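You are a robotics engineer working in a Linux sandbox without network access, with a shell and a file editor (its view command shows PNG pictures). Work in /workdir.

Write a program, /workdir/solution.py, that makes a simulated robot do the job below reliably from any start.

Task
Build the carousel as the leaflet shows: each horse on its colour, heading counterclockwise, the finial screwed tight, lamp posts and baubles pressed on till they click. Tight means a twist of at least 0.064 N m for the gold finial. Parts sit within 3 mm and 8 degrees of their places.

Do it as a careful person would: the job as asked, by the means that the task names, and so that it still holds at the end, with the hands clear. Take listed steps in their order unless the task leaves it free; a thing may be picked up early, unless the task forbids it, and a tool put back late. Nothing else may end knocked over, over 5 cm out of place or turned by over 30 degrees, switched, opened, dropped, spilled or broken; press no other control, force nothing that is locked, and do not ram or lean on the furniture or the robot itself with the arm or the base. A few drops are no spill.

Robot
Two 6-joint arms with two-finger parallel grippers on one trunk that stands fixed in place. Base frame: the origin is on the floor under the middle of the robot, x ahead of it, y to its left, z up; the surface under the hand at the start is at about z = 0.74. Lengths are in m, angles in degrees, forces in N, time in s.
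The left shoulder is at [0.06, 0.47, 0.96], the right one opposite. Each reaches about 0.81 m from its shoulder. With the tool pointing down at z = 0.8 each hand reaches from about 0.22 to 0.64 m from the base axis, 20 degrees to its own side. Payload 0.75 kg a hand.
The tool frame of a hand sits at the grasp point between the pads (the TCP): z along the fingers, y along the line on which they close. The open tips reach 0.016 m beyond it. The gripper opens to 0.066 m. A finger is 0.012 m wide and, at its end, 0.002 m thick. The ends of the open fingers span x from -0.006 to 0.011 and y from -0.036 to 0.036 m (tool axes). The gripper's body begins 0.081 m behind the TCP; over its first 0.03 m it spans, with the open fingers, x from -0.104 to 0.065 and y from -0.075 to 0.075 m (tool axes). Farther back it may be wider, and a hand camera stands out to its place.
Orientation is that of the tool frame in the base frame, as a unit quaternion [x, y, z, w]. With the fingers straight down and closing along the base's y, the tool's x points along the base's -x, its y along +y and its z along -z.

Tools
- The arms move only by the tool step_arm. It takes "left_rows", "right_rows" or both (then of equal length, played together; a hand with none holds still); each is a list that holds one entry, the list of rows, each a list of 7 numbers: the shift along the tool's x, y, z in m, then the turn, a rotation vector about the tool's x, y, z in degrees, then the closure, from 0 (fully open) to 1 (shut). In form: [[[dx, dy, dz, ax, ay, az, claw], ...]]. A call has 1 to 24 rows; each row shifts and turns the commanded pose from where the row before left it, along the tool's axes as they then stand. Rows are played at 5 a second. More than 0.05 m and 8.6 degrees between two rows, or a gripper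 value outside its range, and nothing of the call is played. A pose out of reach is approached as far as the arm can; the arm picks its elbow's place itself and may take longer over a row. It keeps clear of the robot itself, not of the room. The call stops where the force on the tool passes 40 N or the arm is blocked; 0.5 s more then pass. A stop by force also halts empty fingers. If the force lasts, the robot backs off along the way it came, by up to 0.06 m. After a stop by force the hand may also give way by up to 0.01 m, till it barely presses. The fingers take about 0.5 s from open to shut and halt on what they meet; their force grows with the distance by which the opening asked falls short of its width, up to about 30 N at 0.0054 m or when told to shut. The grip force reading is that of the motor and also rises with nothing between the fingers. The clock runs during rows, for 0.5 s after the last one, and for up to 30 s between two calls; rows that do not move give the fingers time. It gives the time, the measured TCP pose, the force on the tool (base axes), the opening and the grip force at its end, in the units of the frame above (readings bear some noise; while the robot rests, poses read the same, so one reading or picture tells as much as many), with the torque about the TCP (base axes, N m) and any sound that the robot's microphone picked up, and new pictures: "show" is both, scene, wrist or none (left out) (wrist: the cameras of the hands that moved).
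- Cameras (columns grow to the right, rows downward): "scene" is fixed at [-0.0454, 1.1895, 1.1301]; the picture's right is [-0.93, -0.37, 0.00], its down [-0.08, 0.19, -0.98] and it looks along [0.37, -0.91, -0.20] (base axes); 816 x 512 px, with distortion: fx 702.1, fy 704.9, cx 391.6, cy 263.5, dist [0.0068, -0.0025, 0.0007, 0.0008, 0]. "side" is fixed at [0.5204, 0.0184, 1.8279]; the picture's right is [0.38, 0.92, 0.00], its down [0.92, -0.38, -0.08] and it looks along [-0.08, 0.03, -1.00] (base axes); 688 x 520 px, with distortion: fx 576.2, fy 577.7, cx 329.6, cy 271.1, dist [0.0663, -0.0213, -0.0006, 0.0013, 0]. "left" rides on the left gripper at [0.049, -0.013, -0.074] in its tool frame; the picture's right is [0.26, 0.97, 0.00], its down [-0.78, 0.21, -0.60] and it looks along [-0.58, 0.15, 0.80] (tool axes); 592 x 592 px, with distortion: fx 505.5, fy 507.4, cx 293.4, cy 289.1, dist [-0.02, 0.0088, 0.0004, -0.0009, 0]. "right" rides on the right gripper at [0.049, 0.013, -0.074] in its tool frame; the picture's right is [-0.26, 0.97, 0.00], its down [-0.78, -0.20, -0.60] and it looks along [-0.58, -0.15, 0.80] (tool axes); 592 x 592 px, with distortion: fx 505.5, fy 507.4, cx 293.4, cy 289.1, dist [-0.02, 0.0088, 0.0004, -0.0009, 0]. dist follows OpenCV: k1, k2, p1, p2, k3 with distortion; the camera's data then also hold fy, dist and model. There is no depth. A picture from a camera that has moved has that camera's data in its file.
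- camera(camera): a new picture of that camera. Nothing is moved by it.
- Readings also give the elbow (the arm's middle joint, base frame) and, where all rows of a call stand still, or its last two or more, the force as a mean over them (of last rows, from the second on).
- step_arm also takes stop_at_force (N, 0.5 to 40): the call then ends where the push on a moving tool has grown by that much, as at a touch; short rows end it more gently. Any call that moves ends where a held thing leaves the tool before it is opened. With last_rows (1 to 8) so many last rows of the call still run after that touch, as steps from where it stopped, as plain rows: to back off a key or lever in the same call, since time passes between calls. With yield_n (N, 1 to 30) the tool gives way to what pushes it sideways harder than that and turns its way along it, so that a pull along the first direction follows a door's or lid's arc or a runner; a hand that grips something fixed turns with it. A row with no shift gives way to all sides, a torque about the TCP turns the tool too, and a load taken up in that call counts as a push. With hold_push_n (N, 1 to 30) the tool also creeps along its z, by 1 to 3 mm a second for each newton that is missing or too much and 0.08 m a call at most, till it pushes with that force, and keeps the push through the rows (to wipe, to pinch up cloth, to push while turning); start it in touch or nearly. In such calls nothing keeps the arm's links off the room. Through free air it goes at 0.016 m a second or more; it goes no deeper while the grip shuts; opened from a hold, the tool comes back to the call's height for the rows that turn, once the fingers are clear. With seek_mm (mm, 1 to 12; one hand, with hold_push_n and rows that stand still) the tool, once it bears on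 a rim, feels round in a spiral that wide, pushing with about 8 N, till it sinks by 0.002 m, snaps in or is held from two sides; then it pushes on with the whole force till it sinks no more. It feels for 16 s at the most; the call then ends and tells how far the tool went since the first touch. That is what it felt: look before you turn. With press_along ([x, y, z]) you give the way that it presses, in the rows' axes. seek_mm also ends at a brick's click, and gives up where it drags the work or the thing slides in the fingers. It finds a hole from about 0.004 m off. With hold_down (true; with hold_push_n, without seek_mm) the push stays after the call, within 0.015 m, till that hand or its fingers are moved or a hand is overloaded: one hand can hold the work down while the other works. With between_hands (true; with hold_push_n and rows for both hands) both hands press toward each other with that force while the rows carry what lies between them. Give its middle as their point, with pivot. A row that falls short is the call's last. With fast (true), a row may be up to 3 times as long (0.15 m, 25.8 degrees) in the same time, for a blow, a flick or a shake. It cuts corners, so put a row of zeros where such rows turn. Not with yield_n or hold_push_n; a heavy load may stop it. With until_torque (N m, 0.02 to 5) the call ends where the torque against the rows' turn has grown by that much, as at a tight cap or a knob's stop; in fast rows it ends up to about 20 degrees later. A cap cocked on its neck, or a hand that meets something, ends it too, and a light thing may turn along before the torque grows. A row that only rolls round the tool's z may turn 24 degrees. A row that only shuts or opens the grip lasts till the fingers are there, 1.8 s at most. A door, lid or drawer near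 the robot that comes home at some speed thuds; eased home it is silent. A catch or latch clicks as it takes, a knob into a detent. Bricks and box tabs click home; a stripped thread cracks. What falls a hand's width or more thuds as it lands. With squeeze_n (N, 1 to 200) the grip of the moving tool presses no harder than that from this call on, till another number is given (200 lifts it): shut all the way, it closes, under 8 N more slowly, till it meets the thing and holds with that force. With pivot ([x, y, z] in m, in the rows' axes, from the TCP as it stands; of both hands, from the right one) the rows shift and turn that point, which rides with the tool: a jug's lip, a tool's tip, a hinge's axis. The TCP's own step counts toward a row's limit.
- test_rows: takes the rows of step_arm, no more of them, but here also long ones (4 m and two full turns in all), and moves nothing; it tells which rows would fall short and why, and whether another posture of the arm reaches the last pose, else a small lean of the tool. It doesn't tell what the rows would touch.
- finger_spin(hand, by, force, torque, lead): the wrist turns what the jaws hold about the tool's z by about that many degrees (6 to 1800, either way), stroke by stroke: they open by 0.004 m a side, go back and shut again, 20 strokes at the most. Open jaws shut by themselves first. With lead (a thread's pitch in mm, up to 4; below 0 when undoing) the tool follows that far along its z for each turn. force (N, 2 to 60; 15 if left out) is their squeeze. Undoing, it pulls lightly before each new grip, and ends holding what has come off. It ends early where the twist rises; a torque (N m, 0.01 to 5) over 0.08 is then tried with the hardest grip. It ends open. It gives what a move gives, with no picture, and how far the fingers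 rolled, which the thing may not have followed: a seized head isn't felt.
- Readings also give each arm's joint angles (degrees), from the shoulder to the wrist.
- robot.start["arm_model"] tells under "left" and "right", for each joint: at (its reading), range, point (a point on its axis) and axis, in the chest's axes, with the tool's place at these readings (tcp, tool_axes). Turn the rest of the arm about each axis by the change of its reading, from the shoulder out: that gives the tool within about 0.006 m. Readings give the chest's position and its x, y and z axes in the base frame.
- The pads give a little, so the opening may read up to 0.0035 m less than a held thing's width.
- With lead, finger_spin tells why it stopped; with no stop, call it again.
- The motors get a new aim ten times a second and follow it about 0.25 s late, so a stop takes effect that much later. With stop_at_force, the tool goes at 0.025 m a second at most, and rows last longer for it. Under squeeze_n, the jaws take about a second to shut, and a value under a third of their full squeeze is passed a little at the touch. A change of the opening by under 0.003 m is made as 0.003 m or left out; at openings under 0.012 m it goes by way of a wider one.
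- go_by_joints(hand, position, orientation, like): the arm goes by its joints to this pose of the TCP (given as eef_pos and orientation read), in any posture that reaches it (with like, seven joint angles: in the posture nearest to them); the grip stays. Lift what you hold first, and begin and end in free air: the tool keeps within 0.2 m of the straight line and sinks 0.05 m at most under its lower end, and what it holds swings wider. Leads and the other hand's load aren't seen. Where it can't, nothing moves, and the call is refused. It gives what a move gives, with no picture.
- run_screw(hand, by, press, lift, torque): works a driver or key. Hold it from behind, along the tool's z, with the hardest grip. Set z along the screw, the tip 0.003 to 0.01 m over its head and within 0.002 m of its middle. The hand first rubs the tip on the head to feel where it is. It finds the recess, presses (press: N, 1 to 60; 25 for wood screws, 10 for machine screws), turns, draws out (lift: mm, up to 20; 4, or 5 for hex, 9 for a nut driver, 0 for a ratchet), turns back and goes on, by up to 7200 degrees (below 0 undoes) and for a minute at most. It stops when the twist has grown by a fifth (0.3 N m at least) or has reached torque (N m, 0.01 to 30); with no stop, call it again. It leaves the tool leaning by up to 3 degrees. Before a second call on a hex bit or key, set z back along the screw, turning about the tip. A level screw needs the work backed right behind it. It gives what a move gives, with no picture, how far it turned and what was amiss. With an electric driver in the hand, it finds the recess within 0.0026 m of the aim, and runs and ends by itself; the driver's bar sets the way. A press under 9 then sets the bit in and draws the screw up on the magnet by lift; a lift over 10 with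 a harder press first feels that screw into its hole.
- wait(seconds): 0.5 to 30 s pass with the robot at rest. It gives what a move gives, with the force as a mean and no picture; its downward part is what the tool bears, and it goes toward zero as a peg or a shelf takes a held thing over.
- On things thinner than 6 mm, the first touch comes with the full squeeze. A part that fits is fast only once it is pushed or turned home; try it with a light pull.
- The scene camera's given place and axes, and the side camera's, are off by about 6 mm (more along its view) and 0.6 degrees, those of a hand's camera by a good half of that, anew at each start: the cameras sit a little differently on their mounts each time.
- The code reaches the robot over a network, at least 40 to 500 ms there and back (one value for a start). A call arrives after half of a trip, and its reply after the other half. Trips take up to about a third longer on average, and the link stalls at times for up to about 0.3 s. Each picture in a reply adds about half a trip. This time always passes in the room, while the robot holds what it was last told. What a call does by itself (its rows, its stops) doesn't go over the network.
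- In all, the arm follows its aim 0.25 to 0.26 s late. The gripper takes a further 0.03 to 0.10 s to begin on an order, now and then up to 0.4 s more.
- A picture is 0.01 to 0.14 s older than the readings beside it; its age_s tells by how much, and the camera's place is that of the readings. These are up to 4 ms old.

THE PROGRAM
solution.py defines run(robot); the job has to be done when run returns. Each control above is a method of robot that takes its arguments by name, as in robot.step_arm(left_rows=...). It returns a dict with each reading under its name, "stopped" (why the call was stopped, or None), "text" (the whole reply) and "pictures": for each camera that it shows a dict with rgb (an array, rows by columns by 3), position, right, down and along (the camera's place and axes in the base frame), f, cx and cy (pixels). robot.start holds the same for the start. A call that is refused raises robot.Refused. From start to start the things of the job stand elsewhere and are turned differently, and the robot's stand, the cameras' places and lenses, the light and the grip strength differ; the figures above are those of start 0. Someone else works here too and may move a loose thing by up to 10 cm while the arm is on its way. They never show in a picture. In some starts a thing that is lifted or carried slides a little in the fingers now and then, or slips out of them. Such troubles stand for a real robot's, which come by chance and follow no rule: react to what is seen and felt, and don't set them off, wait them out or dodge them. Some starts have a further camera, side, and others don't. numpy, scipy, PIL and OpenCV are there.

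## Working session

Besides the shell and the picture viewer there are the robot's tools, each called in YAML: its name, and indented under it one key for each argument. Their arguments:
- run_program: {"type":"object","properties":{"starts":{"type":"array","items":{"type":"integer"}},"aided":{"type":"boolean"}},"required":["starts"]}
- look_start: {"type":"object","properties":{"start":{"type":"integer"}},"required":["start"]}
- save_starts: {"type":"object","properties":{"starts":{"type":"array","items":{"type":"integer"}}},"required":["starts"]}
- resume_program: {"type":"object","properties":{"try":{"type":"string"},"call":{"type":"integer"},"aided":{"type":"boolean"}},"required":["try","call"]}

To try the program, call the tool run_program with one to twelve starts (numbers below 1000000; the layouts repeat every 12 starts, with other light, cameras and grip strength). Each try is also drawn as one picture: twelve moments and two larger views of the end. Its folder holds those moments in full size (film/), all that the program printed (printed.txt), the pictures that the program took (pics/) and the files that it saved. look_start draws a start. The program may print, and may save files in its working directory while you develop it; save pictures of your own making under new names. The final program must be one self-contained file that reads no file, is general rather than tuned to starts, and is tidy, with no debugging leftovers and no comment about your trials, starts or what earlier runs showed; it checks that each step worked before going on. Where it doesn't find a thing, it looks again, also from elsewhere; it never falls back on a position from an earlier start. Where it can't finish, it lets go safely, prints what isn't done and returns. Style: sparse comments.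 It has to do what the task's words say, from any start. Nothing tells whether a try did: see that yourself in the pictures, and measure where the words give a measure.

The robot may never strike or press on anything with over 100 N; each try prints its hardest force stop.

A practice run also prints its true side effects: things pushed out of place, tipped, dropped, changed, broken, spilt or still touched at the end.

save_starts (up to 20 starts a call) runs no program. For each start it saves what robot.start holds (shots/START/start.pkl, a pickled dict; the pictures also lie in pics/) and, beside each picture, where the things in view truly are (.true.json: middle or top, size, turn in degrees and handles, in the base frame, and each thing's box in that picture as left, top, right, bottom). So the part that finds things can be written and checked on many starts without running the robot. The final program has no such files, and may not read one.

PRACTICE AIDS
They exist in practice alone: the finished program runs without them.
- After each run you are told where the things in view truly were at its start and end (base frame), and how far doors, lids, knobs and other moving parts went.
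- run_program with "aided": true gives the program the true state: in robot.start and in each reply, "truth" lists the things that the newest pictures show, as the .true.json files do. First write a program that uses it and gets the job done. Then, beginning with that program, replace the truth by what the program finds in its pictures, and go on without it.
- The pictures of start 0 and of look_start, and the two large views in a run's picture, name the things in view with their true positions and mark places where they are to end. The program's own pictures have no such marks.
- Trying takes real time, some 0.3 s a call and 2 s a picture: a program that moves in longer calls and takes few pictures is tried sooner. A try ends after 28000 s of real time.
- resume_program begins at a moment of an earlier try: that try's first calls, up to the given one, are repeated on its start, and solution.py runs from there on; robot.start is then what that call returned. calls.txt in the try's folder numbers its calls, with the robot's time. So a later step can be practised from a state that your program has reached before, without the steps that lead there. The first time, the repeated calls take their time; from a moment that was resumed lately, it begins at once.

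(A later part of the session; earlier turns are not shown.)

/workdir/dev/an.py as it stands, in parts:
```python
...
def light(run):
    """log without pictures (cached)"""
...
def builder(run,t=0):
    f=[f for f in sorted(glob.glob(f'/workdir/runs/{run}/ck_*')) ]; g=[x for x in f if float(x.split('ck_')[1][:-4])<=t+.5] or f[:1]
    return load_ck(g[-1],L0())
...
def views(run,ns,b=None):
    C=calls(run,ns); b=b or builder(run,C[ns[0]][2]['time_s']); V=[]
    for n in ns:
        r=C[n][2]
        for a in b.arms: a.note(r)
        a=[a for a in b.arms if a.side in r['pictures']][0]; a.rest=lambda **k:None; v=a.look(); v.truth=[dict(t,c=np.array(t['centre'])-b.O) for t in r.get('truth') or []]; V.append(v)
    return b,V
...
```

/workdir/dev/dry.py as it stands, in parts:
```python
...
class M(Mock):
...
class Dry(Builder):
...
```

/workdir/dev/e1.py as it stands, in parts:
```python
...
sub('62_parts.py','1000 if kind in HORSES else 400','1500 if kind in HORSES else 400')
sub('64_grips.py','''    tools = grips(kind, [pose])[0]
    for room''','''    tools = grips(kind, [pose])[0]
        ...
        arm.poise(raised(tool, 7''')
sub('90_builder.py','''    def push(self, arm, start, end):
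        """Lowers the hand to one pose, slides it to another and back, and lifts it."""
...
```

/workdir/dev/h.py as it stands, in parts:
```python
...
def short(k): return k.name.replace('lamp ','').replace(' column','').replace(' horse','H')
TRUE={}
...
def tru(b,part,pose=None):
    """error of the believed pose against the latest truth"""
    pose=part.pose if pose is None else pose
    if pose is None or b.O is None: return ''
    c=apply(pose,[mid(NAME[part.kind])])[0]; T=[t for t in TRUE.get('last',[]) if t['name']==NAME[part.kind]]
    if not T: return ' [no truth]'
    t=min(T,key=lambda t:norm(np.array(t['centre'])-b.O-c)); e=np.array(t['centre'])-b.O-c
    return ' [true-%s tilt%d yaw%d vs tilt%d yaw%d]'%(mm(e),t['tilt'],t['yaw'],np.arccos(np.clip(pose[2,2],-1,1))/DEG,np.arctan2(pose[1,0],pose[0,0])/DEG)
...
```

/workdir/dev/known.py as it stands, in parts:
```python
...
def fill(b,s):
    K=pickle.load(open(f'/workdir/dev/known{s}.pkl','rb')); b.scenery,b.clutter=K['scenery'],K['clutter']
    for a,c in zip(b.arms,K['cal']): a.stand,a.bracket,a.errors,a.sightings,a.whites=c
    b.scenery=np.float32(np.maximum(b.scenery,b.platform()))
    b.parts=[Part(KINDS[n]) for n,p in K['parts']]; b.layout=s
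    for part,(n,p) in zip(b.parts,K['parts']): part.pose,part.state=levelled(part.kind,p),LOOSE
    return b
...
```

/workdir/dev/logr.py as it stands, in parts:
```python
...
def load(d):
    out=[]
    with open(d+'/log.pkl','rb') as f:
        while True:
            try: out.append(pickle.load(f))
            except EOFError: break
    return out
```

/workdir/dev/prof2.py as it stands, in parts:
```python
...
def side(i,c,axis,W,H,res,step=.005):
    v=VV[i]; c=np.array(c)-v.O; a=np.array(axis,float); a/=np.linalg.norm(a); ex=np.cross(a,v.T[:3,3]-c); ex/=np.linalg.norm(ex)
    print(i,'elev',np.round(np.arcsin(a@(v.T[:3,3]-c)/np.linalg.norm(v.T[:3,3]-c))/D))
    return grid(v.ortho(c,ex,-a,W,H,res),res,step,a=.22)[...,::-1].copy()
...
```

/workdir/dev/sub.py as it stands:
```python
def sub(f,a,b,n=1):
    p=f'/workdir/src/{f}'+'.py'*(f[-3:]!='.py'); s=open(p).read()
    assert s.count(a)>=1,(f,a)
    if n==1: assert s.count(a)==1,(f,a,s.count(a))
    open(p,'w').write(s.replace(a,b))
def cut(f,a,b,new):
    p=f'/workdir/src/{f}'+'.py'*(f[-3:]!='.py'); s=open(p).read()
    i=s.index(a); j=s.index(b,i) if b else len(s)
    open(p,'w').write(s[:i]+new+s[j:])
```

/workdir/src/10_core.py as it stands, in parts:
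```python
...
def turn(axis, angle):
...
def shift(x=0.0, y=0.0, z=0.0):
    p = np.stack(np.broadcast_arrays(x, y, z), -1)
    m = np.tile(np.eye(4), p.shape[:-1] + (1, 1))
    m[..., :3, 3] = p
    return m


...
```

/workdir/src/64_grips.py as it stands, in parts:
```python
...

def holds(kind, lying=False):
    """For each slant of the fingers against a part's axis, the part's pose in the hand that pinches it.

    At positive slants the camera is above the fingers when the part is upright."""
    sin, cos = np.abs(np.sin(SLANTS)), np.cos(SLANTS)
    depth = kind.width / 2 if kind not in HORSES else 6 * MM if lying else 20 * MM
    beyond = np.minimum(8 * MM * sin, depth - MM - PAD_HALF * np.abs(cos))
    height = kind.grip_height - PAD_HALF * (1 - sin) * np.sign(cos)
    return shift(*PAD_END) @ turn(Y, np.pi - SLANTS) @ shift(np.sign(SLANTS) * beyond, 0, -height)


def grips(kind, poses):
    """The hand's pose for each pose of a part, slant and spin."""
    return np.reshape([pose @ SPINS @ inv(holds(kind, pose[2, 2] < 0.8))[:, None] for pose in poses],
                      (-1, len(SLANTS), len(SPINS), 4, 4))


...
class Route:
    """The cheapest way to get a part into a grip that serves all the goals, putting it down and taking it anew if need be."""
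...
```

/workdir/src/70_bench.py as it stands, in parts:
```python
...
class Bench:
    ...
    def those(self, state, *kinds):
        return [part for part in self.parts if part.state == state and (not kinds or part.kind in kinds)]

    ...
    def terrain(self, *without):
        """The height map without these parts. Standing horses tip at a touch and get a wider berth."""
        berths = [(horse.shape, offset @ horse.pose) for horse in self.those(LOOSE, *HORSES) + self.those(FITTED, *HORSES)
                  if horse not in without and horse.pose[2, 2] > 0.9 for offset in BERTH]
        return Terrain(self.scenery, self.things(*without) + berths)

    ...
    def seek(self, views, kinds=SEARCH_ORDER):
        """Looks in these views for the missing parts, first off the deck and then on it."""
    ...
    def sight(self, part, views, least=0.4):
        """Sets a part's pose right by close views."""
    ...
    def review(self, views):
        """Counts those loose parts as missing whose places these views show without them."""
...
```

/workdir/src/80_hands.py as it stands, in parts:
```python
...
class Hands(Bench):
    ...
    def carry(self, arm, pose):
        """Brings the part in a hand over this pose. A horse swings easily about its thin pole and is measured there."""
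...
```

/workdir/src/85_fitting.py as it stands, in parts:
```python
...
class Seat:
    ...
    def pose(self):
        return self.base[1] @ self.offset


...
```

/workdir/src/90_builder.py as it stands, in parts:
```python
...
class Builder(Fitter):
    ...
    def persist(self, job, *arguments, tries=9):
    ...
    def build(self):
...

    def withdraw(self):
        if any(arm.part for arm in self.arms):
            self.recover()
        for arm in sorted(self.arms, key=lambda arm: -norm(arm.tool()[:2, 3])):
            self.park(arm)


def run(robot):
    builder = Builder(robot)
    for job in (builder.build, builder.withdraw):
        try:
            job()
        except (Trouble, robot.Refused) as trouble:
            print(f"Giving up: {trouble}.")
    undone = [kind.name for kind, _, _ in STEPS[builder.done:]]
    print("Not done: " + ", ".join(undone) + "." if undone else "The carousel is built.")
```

```bash
cd /workdir/dev; cat > t84.py <<'E'
from an import *
def looks(run,a,b): return [n for n,l in enumerate(light(run)) if a<=n<=b and l[2] and l[2].get('pictures')]
for run,a,z,name,close in(('031_start108',819,827,'white horse',941),('031_start108',948,956,'white horse',1027),('031_start108',1033,1040,'white horse',1163),('031_start111',321,327,'purple horse',776),('031_start111',783,790,'purple horse',793),('031_start111',920,926,'pink horse',928)):
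    b,V=views(run,looks(run,a,z)+[close]); p=[p for p in b.parts if p.kind.name==name][0]
    TRUE['last']=V[-1].truth
    for rep in range(2):
        p.state=MISSING; t=time.time(); b.review(V[:-1]); b.seek(V[:-1])
        print(run,a,[short(q.kind) for q in b.those(MISSING)],tru(b,p) if p.state==LOOSE else 'not found','%.1fs'%(time.time()-t))
        if p.state==LOOSE:
            try: b.sight(p,V[-1:]); print('     close',tru(b,p))
            except Trouble as e: print(e)
E
python3 t84.py
```

```text
031_start108 819 []  [true-(-0.6,-0.3,-0.9) tilt90 yaw-37 vs tilt90 yaw53] 0.9s
     close  [true-(-0.5,-0.6,-1.7) tilt90 yaw-37 vs tilt90 yaw156]
031_start108 819 []  [true-(-3.8,2.1,-0.9) tilt90 yaw-37 vs tilt89 yaw-32] 0.9s
     close  [true-(-0.7,-0.5,-1.8) tilt90 yaw-37 vs tilt90 yaw-178]
031_start108 948 []  [true-(-0.3,-0.5,-1.3) tilt90 yaw-37 vs tilt90 yaw158] 0.8s
     close  [true-(-0.4,-0.5,-1.8) tilt90 yaw-37 vs tilt90 yaw149]
031_start108 948 []  [true-(-0.3,-0.5,-1.3) tilt90 yaw-37 vs tilt90 yaw155] 0.7s
     close  [true-(-0.4,-0.5,-1.8) tilt90 yaw-37 vs tilt90 yaw148]
031_start108 1033 []  [true-(0.7,-0.7,-1.3) tilt90 yaw-37 vs tilt90 yaw-171] 0.8s
     close  [true-(-0.0,-0.4,-1.9) tilt90 yaw-37 vs tilt90 yaw163]
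031_start108 1033 []  [true-(0.7,-0.7,-1.3) tilt90 yaw-37 vs tilt90 yaw-176] 0.8s
     close  [true-(-0.0,-0.4,-1.9) tilt90 yaw-37 vs tilt90 yaw163]
031_start111 321 []  [true-(-0.4,-0.4,-0.4) tilt90 yaw-101 vs tilt90 yaw78] 0.3s
     close  [true-(-1.1,-2.7,-1.4) tilt90 yaw-101 vs tilt89 yaw-171]
031_start111 321 []  [true-(-0.4,-0.4,-0.4) tilt90 yaw-101 vs tilt90 yaw80] 0.3s
     close  [true-(-1.1,-2.7,-1.4) tilt90 yaw-101 vs tilt89 yaw171]
031_start111 783 []  [true-(0.4,-0.5,-0.6) tilt90 yaw-102 vs tilt90 yaw0] 0.4s
     close  [true-(0.4,-1.3,-1.2) tilt90 yaw-102 vs tilt89 yaw-134]
031_start111 783 []  [true-(0.4,-0.5,-0.6) tilt90 yaw-102 vs tilt89 yaw-91] 0.4s
     close  [true-(0.4,-1.3,-1.2) tilt90 yaw-102 vs tilt89 yaw-133]
031_start111 920 []  [true-(0.2,-0.4,-0.5) tilt90 yaw87 vs tilt89 yaw87] 1.3s
     close  [true-(0.2,-0.5,-0.3) tilt90 yaw87 vs tilt90 yaw87]
031_start111 920 []  [true-(0.2,-0.4,-0.5) tilt90 yaw87 vs tilt89 yaw87] 1.4s
     close  [true-(0.1,-0.4,-0.2) tilt90 yaw87 vs tilt90 yaw87]
```

```bash
cd /workdir/dev; cat > e2.py <<'E'
from sub import *
sub('64_grips.py','holds(kind, pose[2, 2] < 0.8)','holds(kind, abs(pose[2, 1]) > 0.5)')
sub('64_grips.py','def holds(kind, lying=False):','def holds(kind, on_its_side=False):')
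sub('64_grips.py','6 * MM if lying else','6 * MM if on_its_side else')
E
python3 e2.py; cat > t85.py <<'E'
"""can fitted horses be re-seated with the columns standing?"""
from dry import *
for s in (0,4,1):
    r=M(s); r.start=pickle.load(open(f'/workdir/dev/known{s}.pkl','rb'))['start']; b=fill(Dry(r),s)
    poses={None:np.eye(4)}
    for kind,carrier,offset in STEPS[:10]:
        p=b.those(LOOSE,kind)[0]; p.state=FITTED; p.pose=poses[kind]=poses[carrier]@offset
    for kind,_,offset in STEPS[4:8]:
        p=b.those(FITTED,kind)[0]; out=[]
        for ax,a in((X,6),(X,-6),(Y,6),(Y,-6)):
            p.state=LOOSE; p.pose=offset@shift(z=.005)@turn(ax,a*DEG)@shift(z=-.005)
            R=Route(p,offset[None],b.arms,b.terrain(p)); out.append('%.1f%s'%(R.cost,R.arm.side[0]))
        p.state=FITTED; p.pose=offset; print(s,kind.name,out)
E
python3 t85.py; (python3 dry.py 0 1 2 3 4 5 > d1.txt 2>&1 &  python3 dry.py 6 7 8 9 10 11 > d2.txt 2>&1; wait); cat d1.txt d2.txt | cut -c1-420
```

```text
0 purple horse ['0.7l', '0.9l', '0.2l', '0.3l']
0 white horse ['0.0l', '0.0l', '0.0l', '0.0l']
0 teal horse ['0.5r', '0.6r', '0.2l', '0.1l']
0 pink horse ['0.0l', '0.0l', '0.0l', '0.0l']
4 purple horse ['1.1r', '1.1r', '0.6l', '0.5r']
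4 white horse ['0.2l', '0.2l', '0.2l', '0.2l']
4 teal horse ['0.1r', '0.2r', '0.2r', '0.1r']
4 pink horse ['0.2r', '0.2r', '0.1r', '0.1l']
1 purple horse ['0.7r', '0.9r', '0.4r', '0.3r']
1 white horse ['0.5l', '0.7l', '0.2r', '0.2r']
1 teal horse ['0.0r', '0.0r', '0.0r', '0.0r']
1 pink horse ['0.0r', '0.0r', '0.0r', '0.0r']
Still running in the background as job /tmp/bash_jobs.1000/a33512f7fe33 (pid 4438).
```

```bash
cd /workdir/dev; cat d1.txt d2.txt | cut -c1-420; cat stub_full.py; cat ../src/66_raking.py
```

```text
0 done 16 cpu 97 sim 1256 calls 729 lapo:r15 _ RAKE(128,-168) whho:r47 ->(118,-161) v RAKE(104,-26) teho:l53 ->(112,6) v ba:l29 _ RAKE(140,13) teho:l39 ->(149,46) v ba:l35 v lapo:r36 _ lapo:l43 =46 lapo:r28 =62 lapo:l7 _ lapo:l50 =40 lapo:r50 =39 puho:r46 v puho:l24 =24 whho:r0 v whho:l0 =0 teho:l24 =24 piho:l14 =14 loco:r0 v loco:l15 =15 upco:r54 =53 ca:l18 =24 fi:l20 =75 stroke150 ba:l8 =74 ba:l14 =14 ba:l24 =25 ba
1 done 16 cpu 77 sim 1222 calls 711 ba:l28 v ba:l40 _ RAKE(113,19) teho:r46 ->(104,52) ->(87,81) v ba:l45 v lapo:r7 _ lapo:r42 =46 lapo:r0 _ lapo:r42 =46 lapo:r40 ? ->(-154,8) lapo:r0 _ lapo:r14 =75 lapo:r29 ? ->(-154,8) lapo:r0 _ lapo:r14 =75 puho:r24 =25 whho:r24 =24 teho:r15 =14 piho:r14 =15 loco:r24 =25 upco:r35 =54 ca:r32 =32 fi:l32 =54 stroke142 ba:l21 =61 ba:r24 =25 ba:r15 =14 ba:l8 =75 
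2 done 16 cpu 57 sim 1100 calls 640 ba:l25 v ba:l22 _ lapo:r49 v lapo:l15 =14 lapo:r35 _ lapo:r16 =74 lapo:l36 =54 lapo:r40 ? ->(-244,-57) lapo:r0 _ lapo:r49 =40 puho:l25 =25 whho:l15 =14 teho:l25 =24 piho:r46 =47 loco:r43 v loco:l15 =15 upco:r47 =47 ca:l25 =25 fi:l38 =47 stroke142 ba:l7 =75 ba:l25 =24 ba:l15 =15 ba:l42 =39 
3 done 16 cpu 81 sim 1165 calls 672 ba:l24 _ ba:l36 v ba:r22 _ lapo:r25 _ RAKE(110,-7) puho:r32 ->(100,11) v puho:r32 ->(83,41) ->(67,71) v lapo:r18 =47 lapo:r27 =61 lapo:r25 _ lapo:r28 =61 lapo:l40 _ lapo:r36 =54 puho:r24 =24 whho:r25 =24 teho:r15 =14 piho:r0 =0 loco:r14 =14 upco:r14 =15 ca:r32 =32 fi:l11 =75 stroke150 ba:l10 =74 ba:l47 =46 ba:r10 =75 ba:r8 =75 
4 done 16 cpu 67 sim 1073 calls 623 ba:l31 _ ba:l35 _ lapo:r0 _ lapo:l49 =39 lapo:r14 _ lapo:r36 =54 lapo:r29 =62 lapo:r29 ? ->(-178,-153) lapo:r36 =54 puho:r15 v puho:r40 =40 whho:r39 =40 teho:r24 =25 piho:r25 =25 loco:r33 =32 upco:r32 =32 ca:l39 =39 fi:l52 =33 stroke90 ba:l49 =32 ba:l28 =53 ba:l29 =53 ba:l36 =47 
   at step inspect watch move_to_best move travel cross
5 done 16 cpu 98 sim 1192 calls 688 ba:l20 _ ba:l35 _ lapo:r35 _ RAKE(137,-84) piho:r54 ->(137,-118) ->(137,-152) v RAKE(105,13) teho:l61 ->(105,47) v ba:l50 v lapo:r35 =53 lapo:r14 _ lapo:r14 =74 lapo:r43 =46 lapo:r35 _ lapo:r43 =46 puho:l33 v puho:r40 =39 whho:r39 =39 teho:l40 =39 piho:r24 =25 loco:r40 =40 upco:r42 =47 ca:l39 =39 fi:l46 =61 stroke82 ba:l10 =74 ba:l24 =25 ba:l28 =53 ba:l29 =53 
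6 done 16 cpu 76 sim 1057 calls 615 ba:r25 _ lapo:l50 _ RAKE(136,105) teho:l46 ->(136,117) v ba:l35 _ lapo:r0 _ lapo:l36 =53 lapo:r27 =61 lapo:r14 =74 lapo:r28 =62 puho:r39 =39 whho:l25 =25 teho:l47 =46 piho:r25 =25 loco:r40 =39 upco:r33 =32 ca:l32 =40 fi:l32 =53 stroke82 ba:l46 =46 ba:r21 =61 ba:r7 =75 ba:l20 =62 
   at step inspect watch move_to_best move travel cross
7 done 16 cpu 54 sim 996 calls 583 ba:r45 v lapo:r14 _ lapo:l36 =53 lapo:r27 =62 lapo:r16 _ lapo:l36 =54 lapo:r35 =54 puho:l47 =47 whho:l40 =39 teho:l25 =24 piho:l32 =33 loco:r0 v loco:l15 =15 upco:r54 =53 ca:l25 =24 fi:l33 =74 stroke142 ba:l20 =61 ba:l8 =74 ba:l24 =24 ba:l43 =40 
8 done 16 cpu 89 sim 1170 calls 675 ba:r23 _ ba:l29 ? ->(-229,57) RAKE(136,75) teho:l32 v teho:l47 ->(136,97) ->(136,119) ->(136,141) ->(136,153) v ba:l29 ? ->(-166,28) lapo:r0 _ lapo:l27 =62 lapo:r14 =74 lapo:r39 =33 lapo:r30 _ lapo:r42 =46 puho:l40 =39 whho:r39 =40 teho:l40 =40 piho:r25 =24 loco:r32 =32 upco:r33 =32 ca:l39 =39 fi:l39 =40 stroke90 ba:l10 =74 ba:r8 =75 ba:l8 =75 ba:l35 =47 
9 done 16 cpu 77 sim 1154 calls 670 ba:r13 _ RAKE(116,27) piho:l15 v piho:l75 ->(99,56) v ba:l42 v lapo:r25 =40 lapo:l15 _ lapo:l49 =39 lapo:r0 _ lapo:l42 =47 lapo:r4 _ lapo:r43 =46 puho:r46 =46 whho:r39 =39 teho:r25 =24 piho:l24 =24 loco:r50 =40 upco:r33 =32 ca:l38 =47 fi:l25 _ fi:l53 =33 stroke82 ba:l10 =74 ba:l53 =54 ba:l29 =54 ba:l29 =53 
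10 done 16 cpu 90 sim 1262 calls 729 ba:l20 _ ba:r29 _ ba:l35 v lapo:r28 _ RAKE(109,49) piho:r46 ->(98,53) ->(103,64) ->(82,73) v piho:r53 ->(91,93) ->(96,104) v piho:r54 ->(65,118) v lapo:r0 _ lapo:r42 =46 lapo:r36 =53 lapo:l36 =53 lapo:r43 =47 puho:r24 =24 whho:r24 =25 teho:r14 =14 piho:r0 =0 loco:r15 =14 upco:r15 =14 ca:r40 =39 fi:l32 =54 stroke150 ba:l0 v ba:r15 =14 ba:r10 =75 ba:r35 =47 ba:l10 =75 
11 done 16 cpu 77 sim 1115 calls 648 ba:l20 _ ba:r28 _ RAKE(113,37) piho:r46 ->(113,3) v ba:r29 ? ->(-163,69) lapo:r15 _ lapo:r49 =39 lapo:r0 =90 lapo:r0 _ lapo:r49 =40 lapo:r27 =62 puho:r25 =24 whho:r24 =25 teho:r14 =15 piho:r0 =0 loco:r14 =14 upco:r43 =47 ca:r40 =39 fi:l54 =53 stroke150 ba:r8 =75 ba:r10 =74 ba:r49 =33 ba:l10 _ ba:r42 =39 
import sys
sys.path.insert(0,'/workdir/dev')
from h import *
def run(robot): go(robot,cap=12,wall=12000)

# ---------------------------------------------------------------- pushing parts out of corners

PUSH_LENGTHS = np.array([12, 22, 34]) * MM
PUSH_GRID = combos(range(-84, 85, 4), range(-240, 241, 4)).T * MM
RAKE_GAP, RAKE_LIFT, RUN_UP, ROLL_ON = np.array([4, 3, 22, 7]) * MM
RAKE_HALVES = np.array([8, 5]) * MM
RAKE_CORNERS = np.c_[combos((-8, 8), (-5, 5), [0]), combos((-2, 2), (-2, 2), [15]), combos((-22, 22), (-6, 6), [30])].T * MM


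class Raking:
    """Plans the pushes that bring a part to where a hand gets at it, from every spot near it.

    A bauble goes where it is pushed; the other parts roll square to their axis or slide along it."""

    def __init__(self, part, arms, terrain):
        self.part, self.terrain = part, terrain
        points = apply(part.pose, part.shape.points[:150])
        self.body = points - np.r_[part.middle[:2], points[:, 2].min()]
        spots = part.middle[:2] + PUSH_GRID[np.argsort(norm(PUSH_GRID, axis=1))]
        spots = np.c_[spots, ground(spots)]
        free = self.free(np.float32(spots[:, None]) + np.float32(self.body * (1, 1, 0.75) + (0, 0, 2.5 * MM)), 0)[1]
        self.spots = spots[np.r_[True, free[1:] & (spots[1:, 2] < 0)]]
        self.axle = part.kind is not BAUBLE and abs(part.pose[2, 2]) < 0.8
        self.headings = np.arctan2(*part.pose[1::-1, 2]) * self.axle + np.arange(0, 360, 90 if self.axle else 15) * DEG
        self.ahead = turn(Z, self.headings)[:, None, :3, 0]
        self.backs = RAKE_GAP - (self.body @ self.ahead[:, 0].T).min(0)
        distance = np.min([norm(self.spots[:, :2] - arm.base[:2, 3], axis=1) for arm in arms], 0)
        ends, tolls = self.outcomes((np.maximum(distance - 0.72, 0) / 0.02) ** 2)
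        blocked = np.where(self.roomy(), 0, np.inf)
        self.worth = 10 * distance + 25 * ~self.easy(arms)
        for _ in range(16):
            self.costs = tolls + self.worth[ends].mean(0)
            self.worth = np.minimum(self.worth, (self.costs + blocked).min((1, 2)))

    def free(self, points, margin):
        """For each set of points, whether it is free from above, and whether it is free at least under the wind-up key."""
        above = self.terrain.height(points, margin) < points[..., 2]
        by_key = (points[..., 2] < KEY_SPOT[2]) & (norm(points[..., :2] - KEY_SPOT[:2], axis=-1) < 17 * MM)
        return above.all(-1), (above | by_key & (norm(points[..., :2], axis=-1) > DECK_RADIUS + margin)).all(-1)

    def outcomes(self, remoteness):
        """For each stray, spot, heading and length of a push the spot where it ends, and what the push costs."""
        spots, tree = self.spots[:, None, None], cKDTree(self.spots[:, :2])
        strays = np.array([-1, 0, 1])[:, None, None, None]
        ways = turn(Z, self.headings[:, None] + strays * (6 if self.axle else 13) * DEG)[..., :2, 0]
        aims = spots[..., :2] + ways * (PUSH_LENGTHS + ROLL_ON * (strays == 0))[..., None]
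        rubs, ends = tree.query(aims)
        rubs += tree.query((spots[..., :2] + aims[1]) / 2)[0]
        perched = (ground(spots[:, 0] + self.body[self.body[:, 2] < 1.5 * MM]) != self.spots[:, 2:]).mean(1)
        tolls = np.maximum(rubs - 5.6 * MM, 0) / (2 * MM) + (4 * perched + remoteness)[ends]
        tolls += 12 * (ground(aims) < spots[..., 2]) + 30 * (self.spots[ends, 2] > spots[..., 2])
        return ends, 1 + tolls.mean(0)

    def rakes(self, heading, quarter, aside):
        """Poses of the rake behind a part at the origin, and whether it would meet the part from there."""
        broad = quarter % 2
        poses = turn(Z, self.headings[heading]) @ shift(-self.backs[heading] - RAKE_HALVES[broad], aside * MM, RAKE_LIFT)
        meets = np.abs(aside) * MM < RAKE_HALVES[1 - broad] - 2.5 * MM + 15 * MM * self.axle * (heading % 2)
        return poses @ turn(Z, quarter * 90 * DEG), meets

    def roomy(self):
        """For each spot, heading and length, whether there is room for the corners of the rake."""
        roomy = np.zeros((len(self.spots), len(self.headings), len(PUSH_LENGTHS)), bool)
        stations = np.r_[-RUN_UP, -RUN_UP / 2, 0, PUSH_LENGTHS + RAKE_GAP][:, None, None]
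        for heading, quarter, aside in itertools.product(range(len(self.headings)), (0, 1), (-15, -5, 0, 5, 15)):
            pose, meets = self.rakes(heading, quarter, aside)
            if meets:
                path = np.float32(stations * self.ahead[heading] + apply(pose, RAKE_CORNERS))
                above, free = self.free(np.float32(self.spots[:, None, None]) + path, 4.5 * MM)
                entry = above[:, 2] | above[:, 0] & free[:, 1] & free[:, 2]
                roomy[:, heading] |= entry[:, None] & np.logical_and.accumulate(free[:, 3:], 1)
        return roomy

    def easy(self, arms):
        """For each spot, whether a hand would get at the part there."""
        offsets = self.spots - self.spots[0]
        probes = offsets[(np.abs(wrap(offsets[:, :2], 12 * MM)) < MM).all(1)]
        good = np.zeros(len(probes), bool)
        turns = attitudes(self.headings[0] / DEG + np.arange(0, 360, 22.5), (20, 35, 47), (0, 180))
        for arm, (tools, opening, costs) in itertools.product(arms, odd_grips(self.part, turns, [10.5])):
            costs = costs + effort(arm, shift(*probes[~good].T)[:, None] @ tools, self.terrain, opening)
            good[~good] = costs.min(1) < 3.5
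        return good[cKDTree(probes).query(offsets, 2)[1]].all(1)

    def pushes(self, rake):
        """The best next pushes with the foot of the shape `rake`: its first and last poses, the part's shift, the costs."""
        options = combos(range(len(self.headings)), range(len(PUSH_LENGTHS)), range(4), (0, 1), (-15, -5, -2, 0, 2, 5, 15))
        heading, length, quarter, run_up, aside = options.astype(int)
        poses, meets = self.rakes(heading, quarter, aside)
        stations = np.linspace(-RUN_UP * run_up, PUSH_LENGTHS[length] + RAKE_GAP, 6, axis=1)
        paths = shift(*(self.spots[0] + stations[..., None] * self.ahead[heading]).T).swapaxes(0, 1) @ poses[:, None]
        costs = 4 * self.costs[0, heading, length] + 0.8 * (1 - quarter % 2) + 0.1 * np.abs(aside) + 0.5 * run_up
        costs[~meets] = np.inf
        outline = np.float32(np.r_[rake.vertices, rake.points[:150]])
        for margin, penalty in ((1.5 * MM, np.inf), (3 * MM, 8)):
            good = np.flatnonzero(np.isfinite(costs))
            above, free = self.free(apply(np.float32(paths[good]), outline), margin)
            costs[good[~(above[:, 0] & free.all(1))]] += penalty
        best = np.arange(0, len(costs), 14) + costs.reshape(-1, 14).argmin(1)
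        best = best[np.argsort(costs[best])[:min(np.isfinite(costs[best]).sum(), 36)]]
        return paths[best][:, [0, -1]], self.ahead[heading[best], 0] * PUSH_LENGTHS[length[best], None], costs[best]
```

```bash
cd /workdir/dev; cat > e3.py <<'E'
from sub import *
sub('90_builder.py','tries=9','tries=12')
sub('90_builder.py','''    def withdraw(self):
''','''    def withdraw(self):
        """Empties the hands and takes them clear."""
''')
sub('90_builder.py','''    for job in (builder.build, builder.withdraw):
        try:
            job()
        except (Trouble, robot.Refused) as trouble:
            print(f"Giving up: {trouble}.")
''','''    try:
        builder.build()
    except Exception as trouble:
        print(f"Giving up: {trouble}.")
    with suppress(Trouble, robot.Refused):
        builder.persist(builder.withdraw, tries=3)
''')
E
python3 e3.py; cd ..
cp dev/stub_full.py solution.py; df -h /workdir | tail -1; du -sh runs
```

```text
/dev/vda        252G  9.1G   73G  12% /
7.3G	runs
```

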